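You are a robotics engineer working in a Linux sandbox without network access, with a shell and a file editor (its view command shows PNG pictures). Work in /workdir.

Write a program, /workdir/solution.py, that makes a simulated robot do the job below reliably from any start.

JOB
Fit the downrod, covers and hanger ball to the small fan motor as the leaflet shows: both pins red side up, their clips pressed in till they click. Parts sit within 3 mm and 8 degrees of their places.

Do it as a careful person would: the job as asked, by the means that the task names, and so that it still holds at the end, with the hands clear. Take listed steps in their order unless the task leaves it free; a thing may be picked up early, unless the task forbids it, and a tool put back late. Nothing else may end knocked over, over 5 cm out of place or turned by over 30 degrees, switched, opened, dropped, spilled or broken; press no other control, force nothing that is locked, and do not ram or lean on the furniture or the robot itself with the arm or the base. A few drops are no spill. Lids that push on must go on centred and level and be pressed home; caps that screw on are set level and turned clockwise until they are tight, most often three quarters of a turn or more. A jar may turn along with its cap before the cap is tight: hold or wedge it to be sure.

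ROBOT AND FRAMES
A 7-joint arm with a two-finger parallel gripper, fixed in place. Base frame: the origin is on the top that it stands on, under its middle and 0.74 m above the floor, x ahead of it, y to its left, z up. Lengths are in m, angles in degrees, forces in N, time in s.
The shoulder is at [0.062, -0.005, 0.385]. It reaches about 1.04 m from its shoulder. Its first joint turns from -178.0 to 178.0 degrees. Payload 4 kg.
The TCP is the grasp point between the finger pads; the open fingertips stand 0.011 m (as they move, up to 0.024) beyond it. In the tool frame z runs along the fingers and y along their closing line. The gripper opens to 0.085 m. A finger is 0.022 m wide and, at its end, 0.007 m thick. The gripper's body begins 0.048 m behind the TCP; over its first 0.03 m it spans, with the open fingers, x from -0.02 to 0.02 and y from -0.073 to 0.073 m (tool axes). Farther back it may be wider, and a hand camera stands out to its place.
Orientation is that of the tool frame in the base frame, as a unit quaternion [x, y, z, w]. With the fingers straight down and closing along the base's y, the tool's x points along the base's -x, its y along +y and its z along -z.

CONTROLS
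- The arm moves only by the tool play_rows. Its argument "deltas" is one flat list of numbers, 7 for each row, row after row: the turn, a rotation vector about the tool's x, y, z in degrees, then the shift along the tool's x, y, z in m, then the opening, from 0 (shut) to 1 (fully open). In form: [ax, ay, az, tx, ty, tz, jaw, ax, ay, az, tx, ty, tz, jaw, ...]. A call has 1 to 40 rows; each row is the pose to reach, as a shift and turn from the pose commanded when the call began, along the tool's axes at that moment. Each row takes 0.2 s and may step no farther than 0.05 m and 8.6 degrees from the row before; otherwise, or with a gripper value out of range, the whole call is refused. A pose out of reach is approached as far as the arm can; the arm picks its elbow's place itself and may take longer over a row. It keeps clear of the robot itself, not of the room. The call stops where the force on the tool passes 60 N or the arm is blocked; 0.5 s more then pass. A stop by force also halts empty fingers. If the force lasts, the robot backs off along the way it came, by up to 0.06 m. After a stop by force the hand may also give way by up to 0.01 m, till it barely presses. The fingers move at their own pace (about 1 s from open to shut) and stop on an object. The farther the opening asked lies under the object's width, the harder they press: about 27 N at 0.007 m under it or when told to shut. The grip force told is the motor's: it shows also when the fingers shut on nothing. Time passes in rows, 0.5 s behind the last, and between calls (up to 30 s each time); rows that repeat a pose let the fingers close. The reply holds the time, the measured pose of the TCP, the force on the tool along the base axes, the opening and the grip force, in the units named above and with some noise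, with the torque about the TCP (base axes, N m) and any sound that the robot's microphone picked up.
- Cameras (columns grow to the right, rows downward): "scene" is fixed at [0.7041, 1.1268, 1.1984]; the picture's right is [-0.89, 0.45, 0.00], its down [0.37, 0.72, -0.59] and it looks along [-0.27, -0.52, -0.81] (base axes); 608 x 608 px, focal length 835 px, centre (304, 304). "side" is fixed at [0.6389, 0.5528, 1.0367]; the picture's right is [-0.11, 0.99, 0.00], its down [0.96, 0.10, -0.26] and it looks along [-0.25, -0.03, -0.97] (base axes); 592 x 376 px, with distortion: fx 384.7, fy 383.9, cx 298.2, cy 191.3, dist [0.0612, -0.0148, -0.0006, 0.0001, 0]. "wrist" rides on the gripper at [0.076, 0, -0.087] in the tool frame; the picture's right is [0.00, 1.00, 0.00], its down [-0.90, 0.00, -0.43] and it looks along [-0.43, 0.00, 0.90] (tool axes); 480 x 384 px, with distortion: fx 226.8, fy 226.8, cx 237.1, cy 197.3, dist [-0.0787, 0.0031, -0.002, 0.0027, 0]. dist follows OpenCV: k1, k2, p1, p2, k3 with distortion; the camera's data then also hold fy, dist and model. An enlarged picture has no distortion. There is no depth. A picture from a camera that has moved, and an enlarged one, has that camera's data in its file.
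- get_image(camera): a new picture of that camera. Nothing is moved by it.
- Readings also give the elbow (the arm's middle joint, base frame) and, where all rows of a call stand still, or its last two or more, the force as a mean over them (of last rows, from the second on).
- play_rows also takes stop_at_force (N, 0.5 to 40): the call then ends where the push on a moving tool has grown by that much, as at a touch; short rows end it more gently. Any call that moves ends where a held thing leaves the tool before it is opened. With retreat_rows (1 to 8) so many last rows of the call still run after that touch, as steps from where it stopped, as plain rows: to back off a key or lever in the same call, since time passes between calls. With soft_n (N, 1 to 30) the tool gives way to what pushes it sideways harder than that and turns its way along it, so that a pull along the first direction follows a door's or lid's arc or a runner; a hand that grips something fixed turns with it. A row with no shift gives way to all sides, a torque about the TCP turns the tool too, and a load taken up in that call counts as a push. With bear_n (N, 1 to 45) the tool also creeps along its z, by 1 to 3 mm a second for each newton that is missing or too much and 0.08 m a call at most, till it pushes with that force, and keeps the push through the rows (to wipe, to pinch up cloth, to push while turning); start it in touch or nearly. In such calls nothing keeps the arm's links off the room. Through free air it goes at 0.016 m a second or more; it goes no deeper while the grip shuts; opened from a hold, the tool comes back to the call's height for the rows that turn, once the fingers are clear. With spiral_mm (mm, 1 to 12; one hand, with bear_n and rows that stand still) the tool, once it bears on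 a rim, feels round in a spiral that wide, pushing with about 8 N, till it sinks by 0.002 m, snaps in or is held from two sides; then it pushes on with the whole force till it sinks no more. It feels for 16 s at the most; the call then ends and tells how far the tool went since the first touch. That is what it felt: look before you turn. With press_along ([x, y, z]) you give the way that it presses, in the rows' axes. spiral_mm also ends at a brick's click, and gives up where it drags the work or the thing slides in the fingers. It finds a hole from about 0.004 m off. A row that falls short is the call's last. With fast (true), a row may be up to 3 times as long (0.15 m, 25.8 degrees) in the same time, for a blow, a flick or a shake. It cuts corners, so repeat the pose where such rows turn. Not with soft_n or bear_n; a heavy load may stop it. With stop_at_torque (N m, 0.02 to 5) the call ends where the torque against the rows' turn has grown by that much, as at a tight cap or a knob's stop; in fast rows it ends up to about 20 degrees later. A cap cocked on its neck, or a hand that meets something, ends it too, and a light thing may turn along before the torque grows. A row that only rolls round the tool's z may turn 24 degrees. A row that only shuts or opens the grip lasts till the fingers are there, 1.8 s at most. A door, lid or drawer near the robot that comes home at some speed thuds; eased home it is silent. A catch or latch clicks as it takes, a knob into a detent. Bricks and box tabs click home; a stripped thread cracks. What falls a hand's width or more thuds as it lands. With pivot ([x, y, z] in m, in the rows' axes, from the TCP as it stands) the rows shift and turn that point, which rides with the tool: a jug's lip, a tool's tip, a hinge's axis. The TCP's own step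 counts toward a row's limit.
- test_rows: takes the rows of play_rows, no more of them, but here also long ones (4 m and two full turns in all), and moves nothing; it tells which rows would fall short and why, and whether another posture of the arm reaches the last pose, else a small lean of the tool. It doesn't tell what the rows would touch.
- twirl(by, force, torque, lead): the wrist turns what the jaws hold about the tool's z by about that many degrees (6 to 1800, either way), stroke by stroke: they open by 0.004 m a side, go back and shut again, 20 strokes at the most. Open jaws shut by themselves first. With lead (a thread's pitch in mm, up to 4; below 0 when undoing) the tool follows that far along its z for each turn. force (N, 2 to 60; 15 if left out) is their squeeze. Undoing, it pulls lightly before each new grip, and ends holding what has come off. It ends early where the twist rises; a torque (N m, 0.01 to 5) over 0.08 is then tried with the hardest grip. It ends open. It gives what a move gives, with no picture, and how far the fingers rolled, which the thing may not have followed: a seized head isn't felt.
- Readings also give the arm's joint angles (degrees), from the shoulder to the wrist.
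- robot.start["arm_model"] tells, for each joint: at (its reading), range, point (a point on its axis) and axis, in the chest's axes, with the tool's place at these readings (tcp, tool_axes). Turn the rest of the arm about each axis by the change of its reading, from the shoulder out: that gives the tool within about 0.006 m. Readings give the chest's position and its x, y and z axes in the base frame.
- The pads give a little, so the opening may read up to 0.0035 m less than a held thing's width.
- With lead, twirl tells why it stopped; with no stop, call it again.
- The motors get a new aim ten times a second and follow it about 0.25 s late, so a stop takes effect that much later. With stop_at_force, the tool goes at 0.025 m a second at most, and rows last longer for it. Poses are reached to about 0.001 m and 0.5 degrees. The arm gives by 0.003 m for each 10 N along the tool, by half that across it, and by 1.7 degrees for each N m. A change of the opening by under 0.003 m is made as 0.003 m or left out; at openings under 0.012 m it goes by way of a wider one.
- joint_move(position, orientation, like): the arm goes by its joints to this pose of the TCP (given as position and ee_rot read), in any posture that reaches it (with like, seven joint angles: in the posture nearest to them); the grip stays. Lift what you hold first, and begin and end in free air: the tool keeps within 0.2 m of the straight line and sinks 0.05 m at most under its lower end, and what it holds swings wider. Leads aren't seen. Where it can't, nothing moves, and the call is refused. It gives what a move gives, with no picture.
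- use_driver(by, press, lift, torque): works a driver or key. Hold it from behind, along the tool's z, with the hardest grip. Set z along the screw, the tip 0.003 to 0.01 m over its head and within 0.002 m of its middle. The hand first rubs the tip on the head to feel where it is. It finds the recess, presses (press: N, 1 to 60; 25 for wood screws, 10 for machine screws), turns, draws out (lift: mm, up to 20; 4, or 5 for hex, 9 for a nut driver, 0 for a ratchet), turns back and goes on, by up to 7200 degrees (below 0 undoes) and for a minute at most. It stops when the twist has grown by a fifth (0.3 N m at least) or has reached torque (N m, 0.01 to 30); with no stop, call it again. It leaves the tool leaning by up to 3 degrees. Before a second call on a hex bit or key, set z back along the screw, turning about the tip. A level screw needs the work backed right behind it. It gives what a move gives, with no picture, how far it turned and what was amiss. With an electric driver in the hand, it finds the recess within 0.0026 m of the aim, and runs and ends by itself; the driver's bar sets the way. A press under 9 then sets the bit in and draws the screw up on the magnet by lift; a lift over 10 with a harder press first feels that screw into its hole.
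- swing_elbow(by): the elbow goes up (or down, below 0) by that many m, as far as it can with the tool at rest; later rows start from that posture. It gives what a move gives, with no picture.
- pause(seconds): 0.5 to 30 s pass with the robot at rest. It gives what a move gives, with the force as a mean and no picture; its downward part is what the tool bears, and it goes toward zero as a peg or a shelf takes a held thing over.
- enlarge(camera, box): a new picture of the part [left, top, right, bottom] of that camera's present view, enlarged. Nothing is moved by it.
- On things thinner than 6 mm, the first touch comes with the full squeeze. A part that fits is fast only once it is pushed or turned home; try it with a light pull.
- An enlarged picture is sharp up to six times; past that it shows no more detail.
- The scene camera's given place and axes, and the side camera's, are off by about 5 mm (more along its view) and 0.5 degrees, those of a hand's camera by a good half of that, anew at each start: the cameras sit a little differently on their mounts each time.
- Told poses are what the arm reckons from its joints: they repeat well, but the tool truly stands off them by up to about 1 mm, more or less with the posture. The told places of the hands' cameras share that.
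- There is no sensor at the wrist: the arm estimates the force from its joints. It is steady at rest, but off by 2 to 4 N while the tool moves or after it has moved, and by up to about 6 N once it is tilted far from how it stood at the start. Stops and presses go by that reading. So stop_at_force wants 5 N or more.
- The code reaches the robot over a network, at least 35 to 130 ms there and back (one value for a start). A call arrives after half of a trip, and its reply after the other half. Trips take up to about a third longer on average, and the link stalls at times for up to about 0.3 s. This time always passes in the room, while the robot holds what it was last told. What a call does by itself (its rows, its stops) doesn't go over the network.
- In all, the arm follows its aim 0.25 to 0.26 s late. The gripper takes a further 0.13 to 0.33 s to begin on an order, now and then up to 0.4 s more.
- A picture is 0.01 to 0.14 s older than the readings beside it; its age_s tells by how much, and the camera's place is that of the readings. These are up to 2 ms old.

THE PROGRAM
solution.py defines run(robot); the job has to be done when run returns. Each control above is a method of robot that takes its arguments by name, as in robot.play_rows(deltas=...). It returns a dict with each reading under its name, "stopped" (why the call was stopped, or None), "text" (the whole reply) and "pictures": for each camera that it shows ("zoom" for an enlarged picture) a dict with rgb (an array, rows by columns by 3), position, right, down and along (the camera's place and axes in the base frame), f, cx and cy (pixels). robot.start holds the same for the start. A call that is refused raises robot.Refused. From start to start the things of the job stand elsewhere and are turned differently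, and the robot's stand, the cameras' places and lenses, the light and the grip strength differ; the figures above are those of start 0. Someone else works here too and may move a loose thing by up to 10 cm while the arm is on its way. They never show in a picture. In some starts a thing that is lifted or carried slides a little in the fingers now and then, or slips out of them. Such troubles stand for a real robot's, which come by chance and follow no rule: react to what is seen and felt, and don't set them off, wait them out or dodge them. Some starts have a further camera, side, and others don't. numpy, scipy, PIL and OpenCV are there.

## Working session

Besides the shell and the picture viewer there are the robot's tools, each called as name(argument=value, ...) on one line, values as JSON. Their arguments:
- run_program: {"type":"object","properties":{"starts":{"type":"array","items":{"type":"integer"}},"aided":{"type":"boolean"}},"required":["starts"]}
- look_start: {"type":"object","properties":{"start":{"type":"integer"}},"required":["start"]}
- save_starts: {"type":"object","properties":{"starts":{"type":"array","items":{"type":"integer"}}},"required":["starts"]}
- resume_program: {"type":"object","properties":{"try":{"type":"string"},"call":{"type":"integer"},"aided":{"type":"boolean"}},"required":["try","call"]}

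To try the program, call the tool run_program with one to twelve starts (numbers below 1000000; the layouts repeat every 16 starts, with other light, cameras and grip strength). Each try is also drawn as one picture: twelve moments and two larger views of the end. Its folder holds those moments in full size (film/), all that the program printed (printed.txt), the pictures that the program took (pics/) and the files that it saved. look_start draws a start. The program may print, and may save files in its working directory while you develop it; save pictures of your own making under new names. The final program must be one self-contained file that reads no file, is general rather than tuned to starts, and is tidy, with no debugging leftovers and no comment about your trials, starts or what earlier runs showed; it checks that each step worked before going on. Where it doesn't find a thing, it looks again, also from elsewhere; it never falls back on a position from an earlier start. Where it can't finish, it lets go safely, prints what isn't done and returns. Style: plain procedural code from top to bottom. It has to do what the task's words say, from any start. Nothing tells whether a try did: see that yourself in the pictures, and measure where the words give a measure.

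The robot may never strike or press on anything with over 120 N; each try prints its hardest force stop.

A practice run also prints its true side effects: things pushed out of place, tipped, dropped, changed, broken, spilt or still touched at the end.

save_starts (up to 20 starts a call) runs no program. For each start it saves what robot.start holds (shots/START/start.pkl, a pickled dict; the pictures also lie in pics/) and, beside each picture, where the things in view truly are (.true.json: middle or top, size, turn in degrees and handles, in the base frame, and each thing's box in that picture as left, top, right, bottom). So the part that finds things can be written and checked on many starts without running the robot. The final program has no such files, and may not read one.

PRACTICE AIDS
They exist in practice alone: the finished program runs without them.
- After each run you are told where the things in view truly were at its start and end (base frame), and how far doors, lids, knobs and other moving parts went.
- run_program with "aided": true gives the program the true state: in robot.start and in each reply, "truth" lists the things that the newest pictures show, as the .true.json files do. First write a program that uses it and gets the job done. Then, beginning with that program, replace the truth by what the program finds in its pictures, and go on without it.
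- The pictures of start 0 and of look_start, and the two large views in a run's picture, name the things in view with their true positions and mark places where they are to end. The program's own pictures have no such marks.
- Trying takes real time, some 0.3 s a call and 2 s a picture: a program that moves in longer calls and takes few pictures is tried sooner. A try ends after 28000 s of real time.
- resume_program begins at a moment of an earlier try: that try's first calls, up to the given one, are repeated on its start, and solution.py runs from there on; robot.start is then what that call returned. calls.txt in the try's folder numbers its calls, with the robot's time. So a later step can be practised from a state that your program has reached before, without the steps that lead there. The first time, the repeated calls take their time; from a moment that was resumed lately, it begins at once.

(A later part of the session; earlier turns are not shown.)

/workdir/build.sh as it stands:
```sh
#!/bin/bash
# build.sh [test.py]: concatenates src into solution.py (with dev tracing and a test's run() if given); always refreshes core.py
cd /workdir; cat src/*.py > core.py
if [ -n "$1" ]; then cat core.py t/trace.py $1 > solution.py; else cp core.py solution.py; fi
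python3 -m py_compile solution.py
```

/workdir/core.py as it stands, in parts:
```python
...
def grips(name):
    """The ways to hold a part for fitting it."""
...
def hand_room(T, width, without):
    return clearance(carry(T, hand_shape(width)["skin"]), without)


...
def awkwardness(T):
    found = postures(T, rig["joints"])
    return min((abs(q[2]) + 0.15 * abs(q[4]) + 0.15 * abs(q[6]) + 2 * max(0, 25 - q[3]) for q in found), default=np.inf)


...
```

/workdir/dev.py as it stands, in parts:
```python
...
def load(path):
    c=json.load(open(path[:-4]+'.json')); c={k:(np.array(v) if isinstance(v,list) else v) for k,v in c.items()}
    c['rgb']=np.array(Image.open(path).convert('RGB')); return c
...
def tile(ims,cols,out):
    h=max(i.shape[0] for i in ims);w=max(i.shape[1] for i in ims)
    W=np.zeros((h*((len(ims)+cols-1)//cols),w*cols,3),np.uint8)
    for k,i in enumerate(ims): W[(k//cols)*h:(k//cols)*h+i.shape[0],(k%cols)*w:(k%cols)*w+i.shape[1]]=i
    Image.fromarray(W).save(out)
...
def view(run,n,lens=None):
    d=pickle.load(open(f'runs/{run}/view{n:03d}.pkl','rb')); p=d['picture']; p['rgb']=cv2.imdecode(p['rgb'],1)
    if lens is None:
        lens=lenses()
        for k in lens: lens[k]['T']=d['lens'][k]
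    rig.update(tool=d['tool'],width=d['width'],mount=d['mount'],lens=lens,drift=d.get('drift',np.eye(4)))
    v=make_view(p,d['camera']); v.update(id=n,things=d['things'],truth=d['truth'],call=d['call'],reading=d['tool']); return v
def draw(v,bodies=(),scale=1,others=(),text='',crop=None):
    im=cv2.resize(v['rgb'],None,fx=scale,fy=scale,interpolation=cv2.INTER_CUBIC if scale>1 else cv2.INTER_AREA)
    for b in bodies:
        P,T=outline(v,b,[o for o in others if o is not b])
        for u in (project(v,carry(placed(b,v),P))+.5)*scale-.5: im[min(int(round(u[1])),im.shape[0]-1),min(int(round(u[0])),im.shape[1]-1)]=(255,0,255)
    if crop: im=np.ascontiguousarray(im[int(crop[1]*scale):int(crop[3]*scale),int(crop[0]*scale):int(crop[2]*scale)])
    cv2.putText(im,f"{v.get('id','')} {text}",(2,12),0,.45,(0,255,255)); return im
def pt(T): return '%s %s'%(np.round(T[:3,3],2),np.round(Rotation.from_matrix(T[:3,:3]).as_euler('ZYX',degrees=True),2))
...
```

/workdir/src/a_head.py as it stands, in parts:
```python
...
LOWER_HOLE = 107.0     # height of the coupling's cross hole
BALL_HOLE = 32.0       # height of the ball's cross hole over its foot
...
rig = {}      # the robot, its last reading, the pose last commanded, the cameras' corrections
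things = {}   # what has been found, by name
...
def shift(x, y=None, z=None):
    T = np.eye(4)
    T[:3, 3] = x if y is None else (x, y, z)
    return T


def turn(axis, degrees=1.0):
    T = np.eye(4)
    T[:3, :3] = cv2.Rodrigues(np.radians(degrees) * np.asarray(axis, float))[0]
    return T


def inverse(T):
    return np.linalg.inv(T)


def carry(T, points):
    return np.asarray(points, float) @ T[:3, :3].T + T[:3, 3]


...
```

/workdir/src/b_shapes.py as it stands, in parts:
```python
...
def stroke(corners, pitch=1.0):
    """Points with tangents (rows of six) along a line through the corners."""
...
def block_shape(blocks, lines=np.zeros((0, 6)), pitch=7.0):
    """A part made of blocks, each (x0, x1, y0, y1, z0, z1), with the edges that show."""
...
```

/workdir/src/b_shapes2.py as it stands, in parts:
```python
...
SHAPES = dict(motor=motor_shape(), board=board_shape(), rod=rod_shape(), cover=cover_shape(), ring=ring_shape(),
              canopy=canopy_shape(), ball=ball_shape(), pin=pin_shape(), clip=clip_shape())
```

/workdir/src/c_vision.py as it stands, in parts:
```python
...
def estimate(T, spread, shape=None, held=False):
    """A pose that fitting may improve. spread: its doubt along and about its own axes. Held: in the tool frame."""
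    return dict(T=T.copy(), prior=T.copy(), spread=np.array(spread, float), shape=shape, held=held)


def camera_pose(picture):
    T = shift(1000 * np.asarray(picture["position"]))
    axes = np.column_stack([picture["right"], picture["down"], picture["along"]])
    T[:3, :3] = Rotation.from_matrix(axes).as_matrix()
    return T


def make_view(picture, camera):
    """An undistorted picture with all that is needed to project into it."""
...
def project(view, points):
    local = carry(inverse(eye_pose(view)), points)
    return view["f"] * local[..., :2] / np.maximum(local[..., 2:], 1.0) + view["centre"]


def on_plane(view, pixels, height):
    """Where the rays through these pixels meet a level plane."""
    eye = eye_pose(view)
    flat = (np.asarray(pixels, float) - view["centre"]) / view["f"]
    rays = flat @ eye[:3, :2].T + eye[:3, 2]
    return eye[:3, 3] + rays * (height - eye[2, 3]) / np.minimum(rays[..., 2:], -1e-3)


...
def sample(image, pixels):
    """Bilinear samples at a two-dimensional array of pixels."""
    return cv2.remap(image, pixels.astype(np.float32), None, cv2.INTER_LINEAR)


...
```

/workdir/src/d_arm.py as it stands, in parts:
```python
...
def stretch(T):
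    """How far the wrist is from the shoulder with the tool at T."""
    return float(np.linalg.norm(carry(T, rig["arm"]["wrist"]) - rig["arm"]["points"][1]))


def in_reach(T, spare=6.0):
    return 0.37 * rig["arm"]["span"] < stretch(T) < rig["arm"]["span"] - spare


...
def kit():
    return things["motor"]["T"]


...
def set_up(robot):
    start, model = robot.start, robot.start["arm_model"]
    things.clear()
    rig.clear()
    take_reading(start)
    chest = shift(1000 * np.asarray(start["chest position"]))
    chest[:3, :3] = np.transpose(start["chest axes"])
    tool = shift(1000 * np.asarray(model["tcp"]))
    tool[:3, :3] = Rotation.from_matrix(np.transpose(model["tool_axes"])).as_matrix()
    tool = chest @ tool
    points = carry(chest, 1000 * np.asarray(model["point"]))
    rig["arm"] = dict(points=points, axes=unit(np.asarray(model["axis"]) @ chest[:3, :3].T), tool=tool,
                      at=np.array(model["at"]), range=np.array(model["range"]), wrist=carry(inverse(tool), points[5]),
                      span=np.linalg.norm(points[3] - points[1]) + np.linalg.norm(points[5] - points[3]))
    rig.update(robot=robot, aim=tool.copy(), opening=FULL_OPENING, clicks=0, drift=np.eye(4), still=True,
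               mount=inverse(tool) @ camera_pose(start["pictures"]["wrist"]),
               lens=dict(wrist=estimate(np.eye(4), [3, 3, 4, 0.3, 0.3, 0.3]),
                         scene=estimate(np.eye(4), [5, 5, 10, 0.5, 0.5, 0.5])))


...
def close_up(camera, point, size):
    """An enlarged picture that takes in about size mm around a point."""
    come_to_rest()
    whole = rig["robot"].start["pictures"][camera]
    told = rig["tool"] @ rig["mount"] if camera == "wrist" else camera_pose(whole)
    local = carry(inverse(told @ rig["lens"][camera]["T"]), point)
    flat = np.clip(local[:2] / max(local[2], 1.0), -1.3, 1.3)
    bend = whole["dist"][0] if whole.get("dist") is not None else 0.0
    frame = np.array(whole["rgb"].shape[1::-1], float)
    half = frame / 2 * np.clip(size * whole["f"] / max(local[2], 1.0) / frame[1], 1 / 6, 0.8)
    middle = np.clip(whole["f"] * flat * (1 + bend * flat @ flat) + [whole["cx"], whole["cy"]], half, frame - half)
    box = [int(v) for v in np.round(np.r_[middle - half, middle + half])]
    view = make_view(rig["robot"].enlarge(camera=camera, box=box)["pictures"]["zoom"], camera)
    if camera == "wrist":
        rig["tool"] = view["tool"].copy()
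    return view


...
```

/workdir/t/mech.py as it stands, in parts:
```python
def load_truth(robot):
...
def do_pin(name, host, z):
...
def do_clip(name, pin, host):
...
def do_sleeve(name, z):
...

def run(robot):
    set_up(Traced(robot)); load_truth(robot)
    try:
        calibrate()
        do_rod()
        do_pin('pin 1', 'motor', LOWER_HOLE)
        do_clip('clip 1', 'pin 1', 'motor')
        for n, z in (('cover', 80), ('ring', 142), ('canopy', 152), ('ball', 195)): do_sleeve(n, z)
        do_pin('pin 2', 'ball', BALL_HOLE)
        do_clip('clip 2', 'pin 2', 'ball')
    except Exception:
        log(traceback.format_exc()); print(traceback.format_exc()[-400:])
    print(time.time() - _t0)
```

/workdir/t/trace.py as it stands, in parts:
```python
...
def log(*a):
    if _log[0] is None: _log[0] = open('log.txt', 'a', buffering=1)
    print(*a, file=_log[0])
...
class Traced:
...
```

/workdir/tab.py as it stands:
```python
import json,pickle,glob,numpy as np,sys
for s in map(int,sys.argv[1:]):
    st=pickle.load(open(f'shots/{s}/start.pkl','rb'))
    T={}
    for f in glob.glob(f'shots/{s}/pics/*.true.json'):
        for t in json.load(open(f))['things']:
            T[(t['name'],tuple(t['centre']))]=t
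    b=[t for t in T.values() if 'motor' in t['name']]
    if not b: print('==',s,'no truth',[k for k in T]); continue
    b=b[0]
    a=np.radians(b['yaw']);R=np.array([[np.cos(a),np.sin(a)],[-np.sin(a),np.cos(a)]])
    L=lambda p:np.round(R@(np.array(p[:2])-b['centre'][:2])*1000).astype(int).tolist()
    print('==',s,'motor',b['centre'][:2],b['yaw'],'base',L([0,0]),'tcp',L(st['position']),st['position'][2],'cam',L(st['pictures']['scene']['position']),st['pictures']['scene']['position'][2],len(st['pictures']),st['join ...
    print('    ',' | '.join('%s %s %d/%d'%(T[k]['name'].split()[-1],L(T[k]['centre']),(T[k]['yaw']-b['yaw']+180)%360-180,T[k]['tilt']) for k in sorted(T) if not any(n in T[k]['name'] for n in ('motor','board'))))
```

```bash
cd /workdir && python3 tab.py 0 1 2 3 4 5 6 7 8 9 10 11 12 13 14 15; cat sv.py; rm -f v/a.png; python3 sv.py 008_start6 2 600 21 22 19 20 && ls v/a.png
```

```text
== 0 motor [0.282, 0.49] 90.0 base [-490, 282] tcp [-206, -221] 0.2937 cam [637, -422] 1.1984 3 [24.8, 35.6, -13.4, 79.0, 8.4, 66.5, 141.0]
     cover [185, -20] -88/0 | pin [233, 131] -143/14 | pin [67, -205] 81/19 | ball [275, 55] -30/0 | downrod [175, 65] 25/0 | ring [-263, -100] 122/0 | canopy [-206, 63] 113/0
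== 1 motor [0.44, -0.232] 0.0 base [-440, 232] tcp [34, -32] 0.3411 cam [-626, -441] 0.6523 3 [-16.6, 28.7, 25.6, 82.9, -12.7, 71.3, -136.8]
     cover [347, -131] -99/0 | pin [12, -157] 156/6 | pin [292, -25] 51/6 | leaflet [14, 278] 5/0 | ball [275, 55] -30/0 | downrod [175, 65] 25/0 | clip [-205, -112] 0/2 | clip [-145, -112] 0/2 | ring [-160, -173] 96/0 | canopy [-235, 35] 0/0
== 2 motor [0.56, -0.118] 180.0 base [560, -118] tcp [122, 204] 0.3178 cam [-716, -632] 1.0451 3 [-36.1, 29.4, 7.1, 83.9, -3.8, 66.9, -136.3]
     cover [193, -122] 73/0 | pin [338, 39] 100/6 | pin [-69, -155] 81/6 | leaflet [-30, 273] -2/0 | ball [275, 55] -30/0 | downrod [175, 65] 25/0 | clip [-144, -112] 0/2 | clip [-204, -112] 0/2 | ring [-324, -174] -167/0 | canopy [-222, 81] 95/0
== 3 no truth [('short downrod', (0.553, 0.317, 0.085)), ('cross pin', (0.66, 0.051, 0.005)), ('coupling cover', (0.785, 0.234, 0.053)), ('trim ring', (0.538, -0.064, 0.013)), ('white canopy', (0.306, -0.032, 0.035)), ('hanger ball', (0.631, 0.381, 0.035)), ('cross pin', (0.68, 0.349, 0.014)), ('spring clip', (0.41, -0.076, 0.034)), ('spring clip', (0.452, -0.034, 0.034))]
== 4 motor [0.51, 0.183] 45.0 base [-490, 231] tcp [17, 33] 0.2795 cam [505, -343] 0.9288 3 [6.0, 35.3, -33.3, 88.0, 21.0, 62.9, 135.8]
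     cover [199, -177] 143/0 | pin [332, 116] -90/8 | pin [87, -187] 113/11 | leaflet [-6, 284] 4/0 | ball [275, 54] -30/0 | downrod [175, 64] 25/0 | clip [-204, -112] 0/2 | ring [-155, -200] -130/14 | canopy [-315, -64] 90/0
== 5 motor [0.511, 0.112] 45.0 base [-441, 282] tcp [-71, -116] 0.2825 cam [892, -449] 1.0302 3 [-38.5, 48.3, -68.1, 88.4, 45.9, 74.9, 144.7]
     cover [349, -94] -37/0 | pin [221, 111] -12/6 | pin [165, -194] -35/90 | leaflet [25, 276] 4/0 | ball [274, 55] -30/0 | downrod [175, 66] 25/0 | clip [-205, -112] 0/2 | ring [-401, -6] 9/0 | canopy [-231, 64] 146/0
== 6 motor [0.511, 0.112] 45.0 base [-441, 282] tcp [26, 241] 0.3473 cam [684, -444] 0.6199 3 [38.5, 19.4, -8.9, 94.4, 3.2, 66.5, 131.9]
     cover [321, -64] 36/0 | pin [6, -141] 153/6 | pin [180, 21] 6/6 | leaflet [19, 285] 8/0 | ball [274, 55] -30/0 | downrod [174, 65] 25/0 | clip [-205, -112] 0/2 | clip [-145, -111] 0/2 | ring [-214, -180] -131/0 | canopy [-235, 7] -42/0
== 7 motor [0.282, 0.44] 90.0 base [-440, 282] tcp [-120, -156] 0.345 cam [806, -589] 1.0165 3 [33.4, 28.8, -10.9, 80.3, 5.5, 71.5, 135.3]
     cover [331, -188] 38/10 | pin [148, 4] 164/6 | pin [209, -87] -122/6 | ball [275, 55] -30/0 | downrod [175, 65] 25/0 | ring [-99, -199] -105/14 | canopy [-343, -36] 130/0
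== 8 no truth [('short downrod', (0.588, 0.352, 0.085)), ('cross pin', (0.858, 0.34, 0.013)), ('coupling cover', (0.714, 0.211, 0.053)), ('trim ring', (0.344, -0.121, 0.014)), ('white canopy', (0.329, 0.07, 0.035)), ('hanger ball', (0.666, 0.416, 0.035)), ('cross pin', (0.814, 0.232, 0.016)), ('spring clip', (0.445, -0.041, 0.034))]
== 9 motor [0.511, 0.182] 45.0 base [-490, 233] tcp [32, 84] 0.3598 cam [-617, -272] 0.7143 3 [20.1, 28.6, -19.9, 79.2, 9.8, 73.9, 139.6]
     cover [340, -104] 21/0 | pin [-112, -175] -76/0 | pin [-23, -180] 178/6 | leaflet [13, 283] -11/0 | ball [275, 56] -30/0 | downrod [175, 66] 25/0 | clip [-204, -111] 0/2 | clip [-145, -111] 0/2 | ring [-192, -175] -33/0 | canopy [-199, 45] -80/0
== 10 motor [0.546, 0.218] 45.0 base [-540, 232] tcp [-205, -196] 0.3753 cam [985, -548] 0.771 3 [22.1, 30.5, 49.9, 80.7, -23.3, 79.3, -151.8]
     cover [298, -156] -49/0 | pin [-66, -141] 155/6 | pin [124, -194] -131/9 | ball [274, 55] -30/0 | downrod [175, 65] 25/0 | clip [-205, -112] 0/2 | clip [-144, -112] 0/2 | ring [-158, -179] 97/0 | canopy [-235, 35] 0/0
== 11 motor [0.282, 0.44] 90.0 base [-440, 282] tcp [-40, 55] 0.3748 cam [388, -563] 0.8453 3 [63.5, 18.9, -5.2, 89.6, 1.8, 71.6, 111.0]
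     cover [333, -101] -178/0 | pin [-20, -168] 89/6 | pin [96, -185] -113/14 | leaflet [24, 284] -7/0 | ball [275, 55] -30/0 | downrod [175, 65] 25/0 | clip [-204, -112] 0/2 | clip [-144, -112] 0/2 | ring [-118, -186] -104/0 | canopy [-202, 7] 128/0
== 12 motor [0.479, 0.313] -135.0 base [560, -117] tcp [101, 133] 0.325 cam [-613, -383] 0.6481 3 [-11.5, 33.5, -48.6, 88.2, 26.2, 70.2, 138.7]
     cover [129, -168] -89/0 | pin [212, 106] 100/6 | pin [-56, -135] -4/6 | leaflet [24, 270] 5/0 | ball [275, 56] -30/0 | downrod [175, 66] 25/0 | clip [-145, -111] 0/2 | clip [-204, -111] 0/2 | ring [15, -196] 153/16 | canopy [-193, 60] -177/0
== 13 motor [0.51, 0.183] 45.0 base [-490, 231] tcp [-68, -112] 0.3212 cam [583, -344] 0.8042 3 [-25.0, 38.8, -55.4, 84.7, 32.5, 73.5, 146.4]
     cover [314, -115] 10/0 | pin [189, 4] 56/6 | pin [32, -163] -94/6 | ball [275, 54] -30/0 | downrod [175, 64] 25/0 | clip [-204, -112] 0/2 | clip [-145, -112] 0/2 | ring [-80, -159] 80/0 | canopy [-195, 40] 178/0
== 14 motor [0.44, -0.282] 0.0 base [-440, 282] tcp [66, 134] 0.3272 cam [438, -478] 0.7966 3 [10.0, 29.9, 44.6, 89.3, -21.9, 69.8, -141.7]
     cover [297, -103] -76/0 | pin [76, -133] -2/6 | pin [263, -194] 137/19 | leaflet [29, 271] -3/0 | ball [275, 55] -30/0 | downrod [175, 65] 25/0 | clip [-205, -112] 0/2 | clip [-145, -112] 0/2 | ring [-206, -178] -5/0 | canopy [-206, 43] 98/0
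== 15 motor [0.282, 0.44] 90.0 base [-440, 282] tcp [29, 163] 0.3799 cam [850, -598] 0.906 3 [79.1, 24.0, -5.5, 80.9, 2.3, 75.2, 95.3]
     cover [-5, -173] 12/0 | pin [257, -108] -88/6 | pin [251, -197] 65/19 | leaflet [35, 262] 3/0 | ball [275, 55] -30/0 | downrod [175, 65] 25/0 | clip [-204, -112] 0/2 | clip [-144, -112] 0/2 | ring [-218, 45] 20/0 | canopy [-352, 4] -1/0
# sv.py run cols width ids... : montage of saved views -> v/a.png
import sys
from dev import *
run,cols,w=sys.argv[1],int(sys.argv[2]),int(sys.argv[3])
ims=[]
for n in sys.argv[4:]:
    v=view(run,int(n)); ims.append(draw(v,scale=min(w/v['rgb'].shape[1],0.8*w/v['rgb'].shape[0])))
tile(ims,cols,'v/a.png')
v/a.png
```

View /workdir/v/a.png

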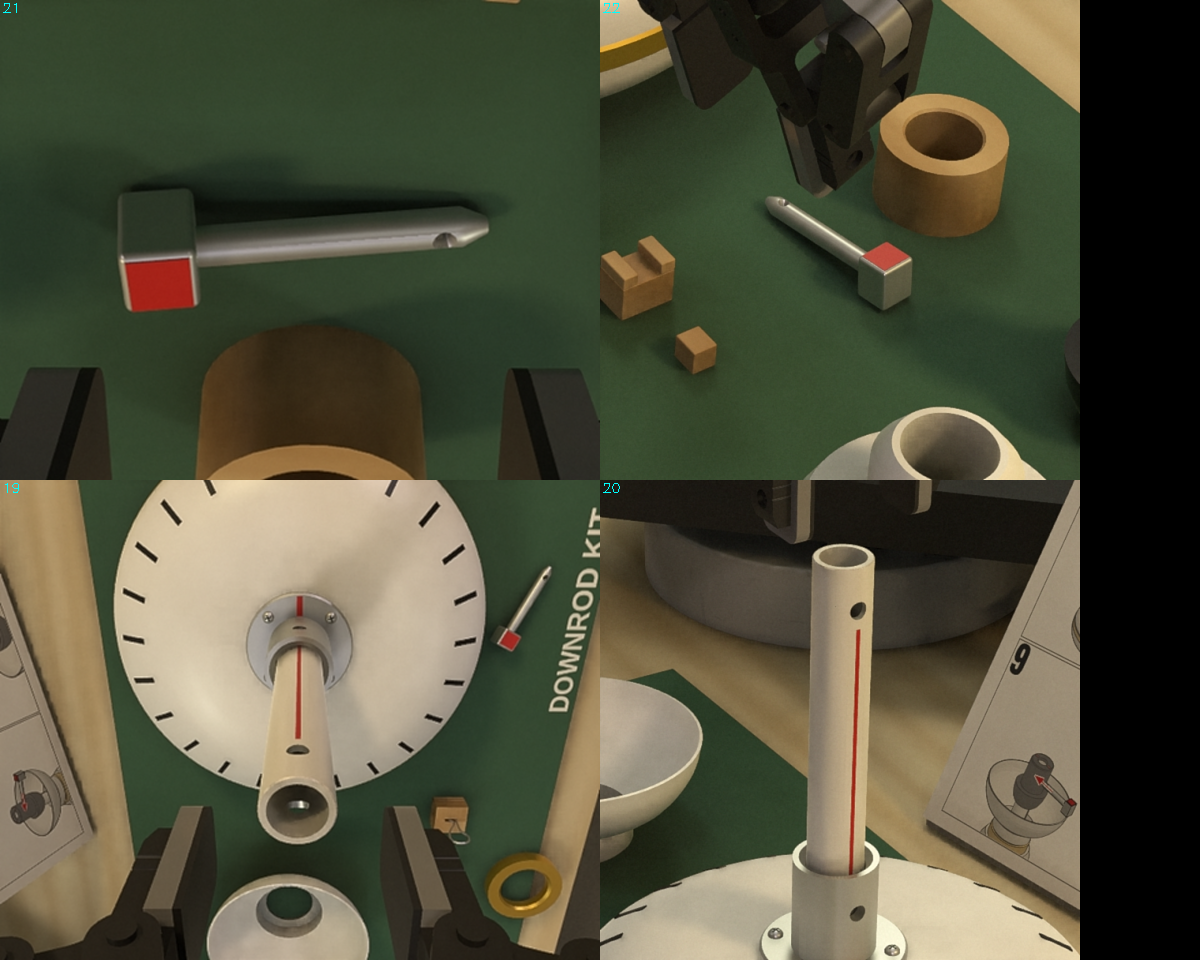

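View /workdir/start0/pics/000_scene.png

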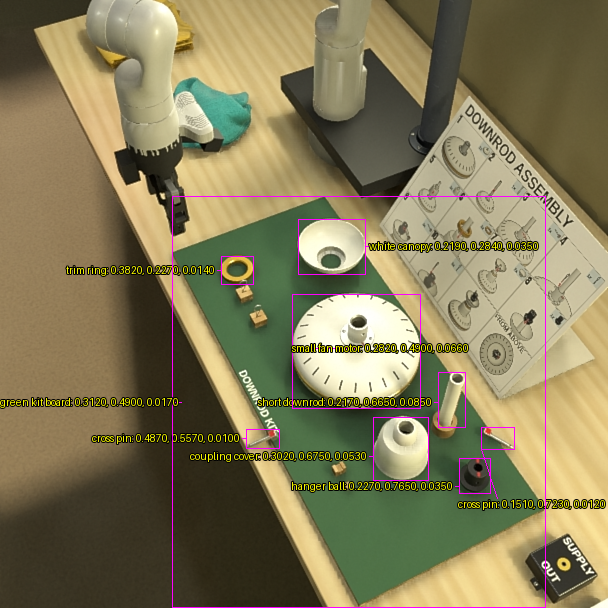

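```bash
cd /workdir && cat > t/dbg1.py <<'EOF'
from dev import *
import pickle, types
def fake(start_n, run, n):
    st=pickle.load(open(f'shots/{start_n}/start.pkl','rb'))
    set_up(types.SimpleNamespace(start=st))
    v=view(run,n)
    for k,(T,h) in v['things'].items():
        things[k]=estimate(T,[1]*6,SHAPES[k.split()[0]],h)
    return v
core.log=print; core.pose_text=pt
v=fake(6,'008_start6',22)
name='pin 1'; P=things[name]['T']; print(pt(inverse(kit())@P))
seat=kit()@shift(16,0,107)
for w in grips(name):
    T=P@w['T']
    print(pt(w['T']), round(w['cost'],1), in_reach(T), round(stretch(T)), np.round([hand_room(T,w['width'],[name]),hand_room(T,w['opening'],[name]),hand_room(T,w['opening'],[name,'board'])],1), 'seat', round(hand_room(seat@w['T'],12,[name]),1), round(hand_room(seat@shift(48,0,0)@w['T'],12,[name]),1), round(stretch(seat@w['T'])), awkwardness(T), awkwardness(seat@w['T']))
EOF
python3 -m t.dbg1; ls start0/pics pics v | head -80
```

```text
[196.7   22.38  15.13] [ 6.06 -5.97 -0.06]
[11.5   0.   19.75] [  0.   0. 180.] -10.0 True 612 [ 1.2  1.5 11.1] seat -0.8 5.4 489 6.202477833442853 inf
[11.5   0.   20.75] [  0.   0. 180.] -7.0 True 612 [ 2.2  2.5 12.1] seat -0.8 5.4 489 6.199334333337099 inf
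[11.5   0.   21.75] [  0.   0. 180.] -4.0 True 612 [ 3.2  2.7 13.1] seat -0.8 5.4 489 6.196169847686956 inf
[11.5   0.   22.75] [  0.   0. 180.] -1.0 True 612 [ 4.2  3.  14.1] seat -0.8 5.4 489 6.19298434661875 inf
[11.5   0.   23.75] [  0.   0. 180.] 2.0 True 611 [ 5.2  3.2 15.1] seat -0.8 5.4 489 6.189777801149571 inf
[11.5   0.   24.75] [  0.   0. 180.] 5.0 True 611 [ 5.5  3.1 16.1] seat -0.8 5.4 489 6.186550183177047 inf
[11.5   0.   25.75] [  0.   0. 180.] 8.0 True 611 [ 5.5  3.  17.1] seat -0.8 5.4 489 6.1833014654694765 inf
[11.5   0.   26.75] [  0.   0. 180.] 11.0 True 611 [ 5.4  2.9 18.1] seat -0.8 5.4 489 6.180031621654967 inf
[11.5   0.   27.75] [  0.   0. 180.] 14.0 True 611 [ 5.4  2.8 19.1] seat -0.8 5.4 489 6.176740626208711 inf
[16.41  0.   20.87] [  0.  12. 180.] -1.1 True 675 [ 2.8  3.1 12.7] seat -1.2 26.5 549 4.056718344518686 5.0166455531997265
[16.41  0.   21.87] [  0.  12. 180.] 1.9 True 675 [ 3.8  4.1 13.7] seat -1.2 27.5 549 4.0573537155679915 5.015583112107772
[16.41  0.   22.87] [  0.  12. 180.] 4.9 True 674 [ 4.8  5.  14.7] seat -1.2 28.0 550 4.05799353826051 5.014528755710494
[16.41  0.   23.87] [  0.  12. 180.] 7.9 True 674 [ 5.8  4.9 15.7] seat -1.2 28.0 550 4.058637827628262 5.0134825723530145
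[16.41  0.   24.87] [  0.  12. 180.] 10.9 True 674 [ 6.7  4.8 16.7] seat -1.2 28.0 550 4.059286599211125 5.012444649268652
[16.41  0.   25.87] [  0.  12. 180.] 13.9 True 674 [ 6.6  4.7 17.7] seat -1.2 28.0 550 4.0599398690559205 5.01141507258388
[16.41  0.   26.87] [  0.  12. 180.] 16.9 True 674 [ 6.5  4.6 18.7] seat -1.2 28.0 550 4.060597653721968 5.010393927323198
[20.93  0.   20.81] [  0.  25. 180.] 10.3 False 743 [ 2.   2.3 11.9] seat 1.6 25.6 613 inf 5.345190570910777
[20.93  0.   21.81] [  0.  25. 180.] 13.3 False 743 [ 3.   3.3 12.9] seat 1.6 26.6 613 inf 5.345893722914662
[20.93  0.   22.81] [  0.  25. 180.] 16.3 False 742 [ 4.   4.3 13.9] seat 1.6 27.6 613 inf 5.3465935775919355
[20.93  0.   23.81] [  0.  25. 180.] 19.3 False 742 [ 5.   5.2 14.9] seat 1.6 28.6 613 inf 5.347290529169065
[23.71  0.   19.86] [  0.  35. 180.] 21.4 False 793 [1.4 1.7 8.8] seat 1.6 24.7 658 inf 5.484913674998445
[23.71  0.   20.86] [  0.  35. 180.] 24.4 False 793 [2.3 2.6 9.8] seat 1.6 25.7 658 inf 5.4875635671507546
[23.71  0.   21.86] [  0.  35. 180.] 27.4 False 793 [ 3.3  3.6 11. ] seat 1.6 26.7 658 inf 5.490219794019113
[26.53  0.   17.04] [  0.  50. 180.] 36.2 False 863 [-2.4 -2.2 -2.2] seat 1.6 23.5 720 inf inf
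[11.5  -0.   19.75] [180.   0. 180.] -10.0 True 612 [ 1.2  1.5 11.1] seat 0.4 -1.0 489 23.293900213433545 inf
[11.5  -0.   20.75] [180.   0. 180.] -7.0 True 612 [ 2.2  2.5 12.1] seat 0.4 -1.0 489 23.291634053567147 inf
[11.5  -0.   21.75] [180.   0. 180.] -4.0 True 612 [ 3.2  2.7 13.1] seat 0.4 -1.0 489 23.28934541691927 inf
[11.5  -0.   22.75] [180.   0. 180.] -1.0 True 612 [ 4.2  3.  14.1] seat 0.4 -1.0 489 23.287034371729373 inf
[11.5  -0.   23.75] [180.   0. 180.] 2.0 True 612 [ 5.2  3.2 15.1] seat 0.4 -1.0 489 23.28470098560991 inf
[11.5  -0.   24.75] [180.   0. 180.] 5.0 True 612 [ 5.5  3.1 16.1] seat 0.4 -1.0 489 23.282345325559643 inf
[11.5  -0.   25.75] [180.   0. 180.] 8.0 True 612 [ 5.5  3.  17.1] seat 0.4 -1.0 490 23.27996745797609 inf
[11.5  -0.   26.75] [180.   0. 180.] 11.0 True 611 [ 5.4  2.9 18.1] seat 0.4 -1.0 490 23.27756744866824 inf
[11.5  -0.   27.75] [180.   0. 180.] 14.0 True 611 [ 5.4  2.8 19.1] seat 0.4 -1.0 490 23.275145362868717 inf
[16.41 -0.   20.87] [180. -12. 180.] -1.1 True 675 [ 2.8  3.1 12.7] seat -1.2 -0.6 550 35.91165340531601 33.28444112684991
[16.41 -0.   21.87] [180. -12. 180.] 1.9 True 675 [ 3.8  4.1 13.7] seat -1.2 -0.6 550 35.89635798020614 33.286138899771075
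[16.41 -0.   22.87] [180. -12. 180.] 4.9 True 675 [ 4.8  5.  14.7] seat -1.2 -0.6 550 35.881176501140864 33.28778456045356
[16.41 -0.   23.87] [180. -12. 180.] 7.9 True 675 [ 5.8  4.9 15.7] seat -1.2 -0.6 550 35.866107628884464 33.28937751310698
[16.41 -0.   24.87] [180. -12. 180.] 10.9 True 674 [ 6.7  4.8 16.7] seat -1.2 -0.6 550 35.851150034384375 33.290917162233924
[16.41 -0.   25.87] [180. -12. 180.] 13.9 True 674 [ 6.6  4.7 17.7] seat -1.2 -0.6 550 35.836302398696255 33.29240291266166
[16.41 -0.   26.87] [180. -12. 180.] 16.9 True 674 [ 6.5  4.6 18.7] seat -1.2 -0.6 550 35.8215634129034 33.29383416957382
[20.93 -0.   20.81] [180. -25. 180.] 10.3 False 743 [ 2.   2.3 11.9] seat -0.4 19.8 613 inf 40.8014444097696
[20.93 -0.   21.81] [180. -25. 180.] 13.3 False 743 [ 3.   3.3 12.9] seat -0.4 19.8 613 inf 40.788541979149144
[20.93 -0.   22.81] [180. -25. 180.] 16.3 False 743 [ 4.   4.3 13.9] seat -0.4 20.1 613 inf 40.775571294769136
[20.93 -0.   23.81] [180. -25. 180.] 19.3 False 743 [ 5.   5.2 14.9] seat -0.4 20.7 613 inf 40.76253149636027
[23.71 -0.   19.86] [180. -35. 180.] 21.4 False 794 [1.4 1.7 8.8] seat 1.6 24.7 659 inf 44.336668802111866
[23.71 -0.   20.86] [180. -35. 180.] 24.4 False 793 [2.3 2.6 9.8] seat 1.6 25.7 659 inf 44.306219195943356
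[23.71 -0.   21.86] [180. -35. 180.] 27.4 False 793 [ 3.3  3.6 11. ] seat 1.6 26.7 659 inf 44.27570993616858
[26.53 -0.   17.04] [180. -50. 180.] 36.2 False 863 [-2.4 -2.2 -2.2] seat 1.6 23.5 720 inf inf
pics:

start0/pics:
000_scene.json
000_scene.png
000_side.json
000_side.png
000_wrist.json
000_wrist.png

v:
a.png
b.png
scenes0.png
scenes1.png
scenes2.png
scenes3.png
```

```bash
cd /workdir && python3 - <<'EOF'
import re
s=open('src/d_arm.py').read()
s=s.replace('''               mount=inverse(tool) @ camera_pose(start["pictures"]["wrist"]),''','''               cameras=start["pictures"], mount=inverse(tool) @ camera_pose(start["pictures"]["wrist"]),''')
s=s.replace('''    whole = rig["robot"].start["pictures"][camera]''','''    whole = rig["cameras"][camera]''')
open('src/d_arm.py','w').write(s)
s=open('t/trace.py').read()
s+='''
def checkpoint(label):
    n = rig['robot'].n
    state = dict(rig={k: v for k, v in rig.items() if k != 'robot' and not isinstance(k, tuple)}, things={k: {a: b for a, b in t.items() if a != 'shape'} for k, t in things.items()}, n=n, view=_n[0])
    pickle.dump(state, open('state%03d.pkl' % n, 'wb')); log('==== checkpoint', label, 'call', n)
def restore(robot, run, n):
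    state = pickle.load(open('/workdir/runs/%s/state%03d.pkl' % (run, n), 'rb'))
    rig.clear(); things.clear(); rig.update(state['rig'], robot=Traced(robot)); rig['robot'].n = state['n']; _n[0] = state['view']
    for k, t in state['things'].items(): things[k] = dict(t, shape=SHAPES[k.split()[0]])
    log('restored', run, n, 'off by', np.array(robot.start['position']) * 1000 - rig['tool'][:3, 3] if 'position' in robot.start else '')
'''
open('t/trace.py','w').write(s)
s=open('t/mech.py').read()
i=s.index('def run(robot):')
s=s[:i]+'''RESUME = None
def run(robot):
    steps = [calibrate, do_rod, lambda: do_pin('pin 2', 'motor', LOWER_HOLE), lambda: do_clip('clip 1', 'pin 2', 'motor')]
    steps += [lambda n=n, z=z: do_sleeve(n, z) for n, z in (('cover', 80), ('ring', 142), ('canopy', 152), ('ball', 195))]
    steps += [lambda: do_pin('pin 1', 'ball', BALL_HOLE), lambda: do_clip('clip 2', 'pin 1', 'ball')]
    if RESUME: restore(robot, *RESUME)
    else: set_up(Traced(robot)); load_truth(robot); rig['step'] = 0
    try:
        while rig['step'] < len(steps):
            steps[rig['step']](); rig['step'] += 1; checkpoint(rig['step'])
    except Exception:
        log(traceback.format_exc()); print(traceback.format_exc()[-400:])
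    print(time.time() - _t0)
'''
open('t/mech.py','w').write(s)
EOF
./build.sh t/mech.py; head -5 runs/008_start6/calls.txt; python3 - <<'EOF'
import pickle,json,glob
print(open(glob.glob('/workdir/shots/6/pics/*scene.true.json')[0]).read()[:3000])
EOF
```

```text
1 11.8 s joint_move
2 12.9 s pause
3 13.0 s enlarge
4 16.1 s play_rows
5 17.2 s pause
{"time_s": 0.0, "things": [{"name": "short downrod", "centre": [0.588, 0.281, 0.085], "size": [0.021, 0.021, 0.152], "yaw": 70.0, "tilt": 0, "foot_top_z": [0.009, 0.161], "box": [430, 296, 457, 382]}, {"name": "cross pin", "centre": [0.624, 0.254, 0.014], "size": [0.054, 0.012, 0.014], "yaw": 51.0, "tilt": 6, "foot_top_z": [0.005, 0.024], "box": [400, 389, 431, 413]}, {"name": "coupling cover", "centre": [0.783, 0.294, 0.053], "size": [0.086, 0.084, 0.088], "yaw": 81.0, "tilt": 0, "foot_top_z": [0.009, 0.097], "box": [394, 434, 469, 527]}, {"name": "trim ring", "centre": [0.487, -0.166, 0.014], "size": [0.058, 0.057, 0.01], "yaw": -86.0, "tilt": 0, "foot_top_z": [0.009, 0.019], "box": [159, 292, 194, 316]}, {"name": "white canopy", "centre": [0.34, -0.049, 0.035], "size": [0.121, 0.118, 0.053], "yaw": 3.0, "tilt": 0, "foot_top_z": [0.009, 0.062], "box": [235, 233, 301, 280]}, {"name": "hanger ball", "centre": [0.666, 0.345, 0.035], "size": [0.046, 0.046, 0.052], "yaw": 15.0, "tilt": 0, "foot_top_z": [0.009, 0.061], "box": [464, 398, 500, 444]}, {"name": "cross pin", "centre": [0.615, 0.017, 0.014], "size": [0.054, 0.012, 0.014], "yaw": -162.0, "tilt": 6, "foot_top_z": [0.005, 0.024], "box": [250, 351, 259, 381]}, {"name": "spring clip", "centre": [0.445, -0.112, 0.034], "size": [0.001, 0.014, 0.041], "yaw": 45.0, "tilt": 2, "foot_top_z": [0.014, 0.055], "box": [211, 275, 218, 291]}, {"name": "spring clip", "centre": [0.487, -0.069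, 0.034], "size": [0.001, 0.014, 0.041], "yaw": 45.0, "tilt": 2, "foot_top_z": [0.014, 0.055], "box": [225, 291, 233, 307]}, {"name": "downrod leaflet", "centre": [0.323, 0.327, 0.133], "size": [0.42, 0.193, 0.265], "yaw": 53.0, "tilt": 0, "foot_top_z": [0.0, 0.265], "box": [356, 115, 608, 384]}, {"name": "small fan motor", "centre": [0.511, 0.112, 0.066], "size": [0.21, 0.21, 0.114], "yaw": 45.0, "tilt": 0, "foot_top_z": [0.009, 0.123], "box": [265, 272, 402, 373]}, {"name": "green kit board", "centre": [0.532, 0.091, 0.017], "size": [0.72, 0.32, 0.033], "yaw": 45.0, "tilt": 0, "foot_top_z": [0.0, 0.033], "box": [144, 231, 571, 573]}]}
```

run_program(starts=[6], aided=true)

```text
start 6: the program ran to its end; ended at 82 s after 59 calls; force stops 0; side effects: none; picture: runs/009_start6/film.png
truly, at the start (base frame, m): short downrod middle [0.588, 0.281, 0.085], turned 70.0 degrees; cross pin middle [0.624, 0.254, 0.014], turned 51.0 degrees; coupling cover middle [0.783, 0.294, 0.053], turned 81.0 degrees; trim ring middle [0.487, -0.166, 0.014], turned -86.0 degrees; white canopy middle [0.34, -0.049, 0.035], turned 3.0 degrees; hanger ball middle [0.666, 0.345, 0.035], turned 15.0 degrees; cross pin middle [0.615, 0.017, 0.014], turned -162.0 degrees; spring clip middle [0.445, -0.112, 0.034], turned 45.0 degrees; spring clip middle [0.487, -0.069, 0.034], turned 45.0 degrees; downrod leaflet middle [0.323, 0.327, 0.133], turned 53.0 degrees; small fan motor middle [0.511, 0.112, 0.066], turned 45.0 degrees; green kit board middle [0.532, 0.091, 0.017], turned 45.0 degrees
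truly, at the end (base frame, m): short downrod middle [0.511, 0.111, 0.167], turned 46.0 degrees; cross pin middle [0.624, 0.254, 0.014], turned 51.0 degrees; coupling cover middle [0.783, 0.294, 0.053], turned 81.0 degrees; trim ring middle [0.487, -0.166, 0.014], turned -86.0 degrees; white canopy middle [0.34, -0.049, 0.035], turned 3.0 degrees; hanger ball middle [0.666, 0.345, 0.035], turned 15.0 degrees; cross pin middle [0.615, 0.017, 0.014], turned -162.0 degrees; spring clip middle [0.487, -0.069, 0.034], turned 45.0 degrees; green kit board middle [0.532, 0.091, 0.017], turned 45.0 degrees; small fan motor middle [0.511, 0.112, 0.066], turned 45.0 degrees; downrod leaflet middle [0.323, 0.327, 0.133], turned 53.0 degrees
^^^^^^^^^^^^^^^^^
  File "solution.py", line 1044, in do_pin
    pick(name, choose(name, [seat(), seat() @ shift(48, 0, 0)]))
               ~~~~~~^^^^^^^^^^^^^^^^^^^^^^^^^^^^^^^^^^^^^^^^^^
  File "solution.py", line 1022, in choose
    log('way', name, len(ways), pose_text(way['T']), way['cost'])
                                          ~~~^^^^^
TypeError: 'NoneType' object is not subscriptable

153.28845810890198
```

```bash
cd /workdir && cat > t/dbg2.py <<'EOF'
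from dev import *
def boxes(blocks):
    L=[]
    for b in blocks:
        c=np.array([(x,y,z) for x in b[0:2] for y in b[2:4] for z in b[4:6]])
        L+=[stroke([c[i],c[i+k]],0.7) for k in (1,2,4) for i in range(8) if not i&k]
    return block_shape(blocks,np.vstack(L))
ims=[]
v=view('008_start6',22); K=v['things']['motor'][0]; things['motor']=estimate(K,[1]*6,SHAPES['motor'])
Ki=inverse(K)
for nm,px,h in (('cube top',[(122,415),(145,428),(122,446),(97,430)],None),):
    pass
im=draw(v,scale=2); 
b=estimate(K,[1]*6,boxes([(162,178,-42,-22,9,27),(196,206,-37,-27,9,18),(156,194,46,84,9,33)]))
ims.append(draw(v,[b],scale=1.6))
v=view('009_start6',21); ims.append(draw(v,[b],scale=1.6))
tile(ims,2,'v/a.png')
EOF
rm -f v/a.png; python3 -m t.dbg2 && echo ok
```

```text
ok
```

View /workdir/v/a.png

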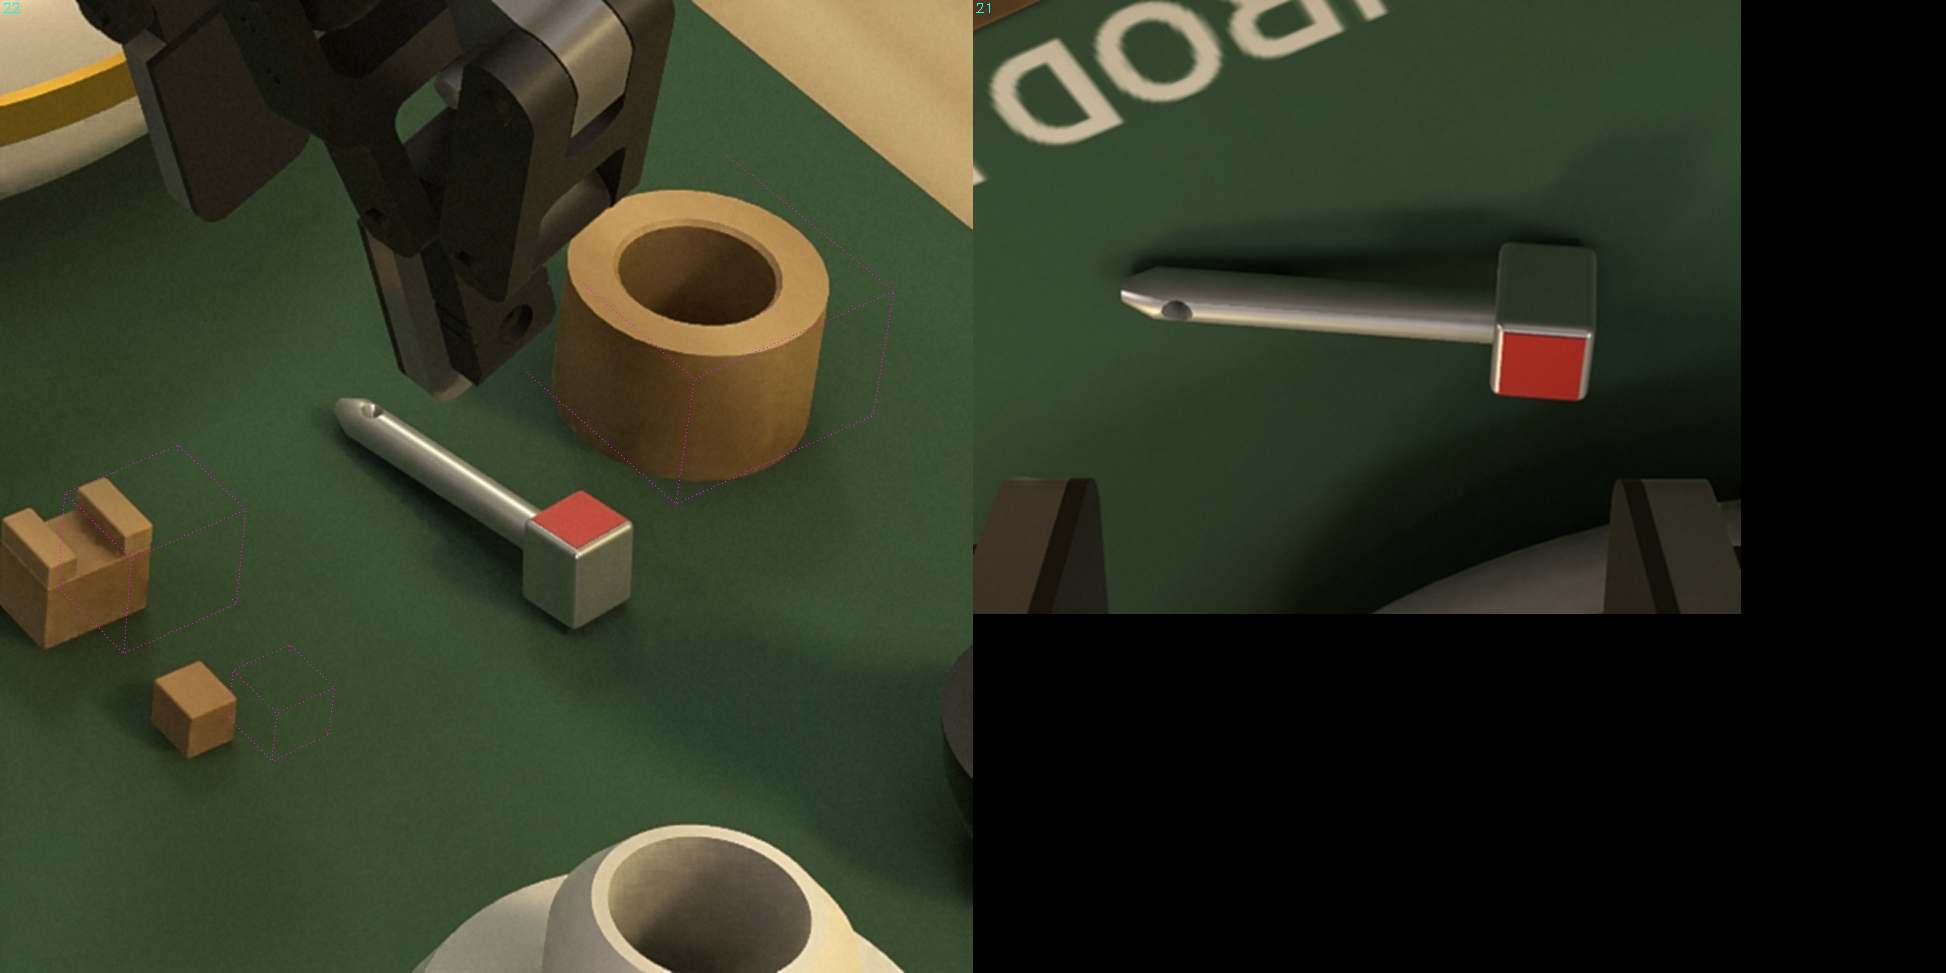

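```bash
cd /workdir && cat > t/dbg2.py <<'EOF'
from dev import *
v=view('008_start6',22); K=v['things']['motor'][0]; Ki=inverse(K)
for nm,px,h in (('cube bottom',[(153,722),(189,757),(234,738)],9),('cube top',[(152,682),(191,717),(236,697),(199,661)],17),('V bottom',[(45,648),(147,606)],9),('V top',[(2,517),(51,572),(152,524),(105,478)],25)):
    print(nm,carry(Ki,on_plane(v,np.array(px)/1.6,h)))
import glob
ims=[]
for n in (1,6,12,15):
    st=pickle.load(open(f'shots/{n}/start.pkl','rb'))
    import types; set_up(types.SimpleNamespace(start=st))
    tr=json.load(open(glob.glob(f'shots/{n}/pics/*scene.true.json')[0]))['things']
    rod=[t for t in tr if 'short' in t['name']][0]
    K=shift(rod['centre'][0]*1000,rod['centre'][1]*1000,0)@turn(Z,rod['yaw']-25)@shift(-175,-65,0)
    v=make_view(st['pictures']['scene'],'scene')
    xs,ys=np.meshgrid(np.arange(100,300,.5),np.arange(110,-170,-.5))
    im=sample(v['rgb'],project(v,carry(K,np.dstack([xs,ys,0*xs+12]))))
    for y in (65,-48,-112): im[int((110-y)*2),::3]=(255,0,255)
    for x in (175,200): im[::3,int((x-100)*2)]=(255,0,255)
    ims.append(im)
tile(ims,4,'v/a.png')
EOF
rm -f v/a.png; python3 -m t.dbg2 && echo ok
```

```text
cube bottom [[191.1  -46.33   8.53]
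 [199.26 -46.14   8.53]
 [199.46 -38.48   8.52]]
cube top [[191.07 -47.11  16.53]
 [199.44 -46.6   16.53]
 [199.46 -38.84  16.52]
 [191.04 -38.95  16.52]]
V bottom [[171.15 -50.65   8.54]
 [171.58 -33.01   8.53]]
V top [[159.56 -50.91  24.55]
 [172.44 -51.59  24.54]
 [171.67 -33.45  24.53]
 [160.37 -33.45  24.53]]
ok
```

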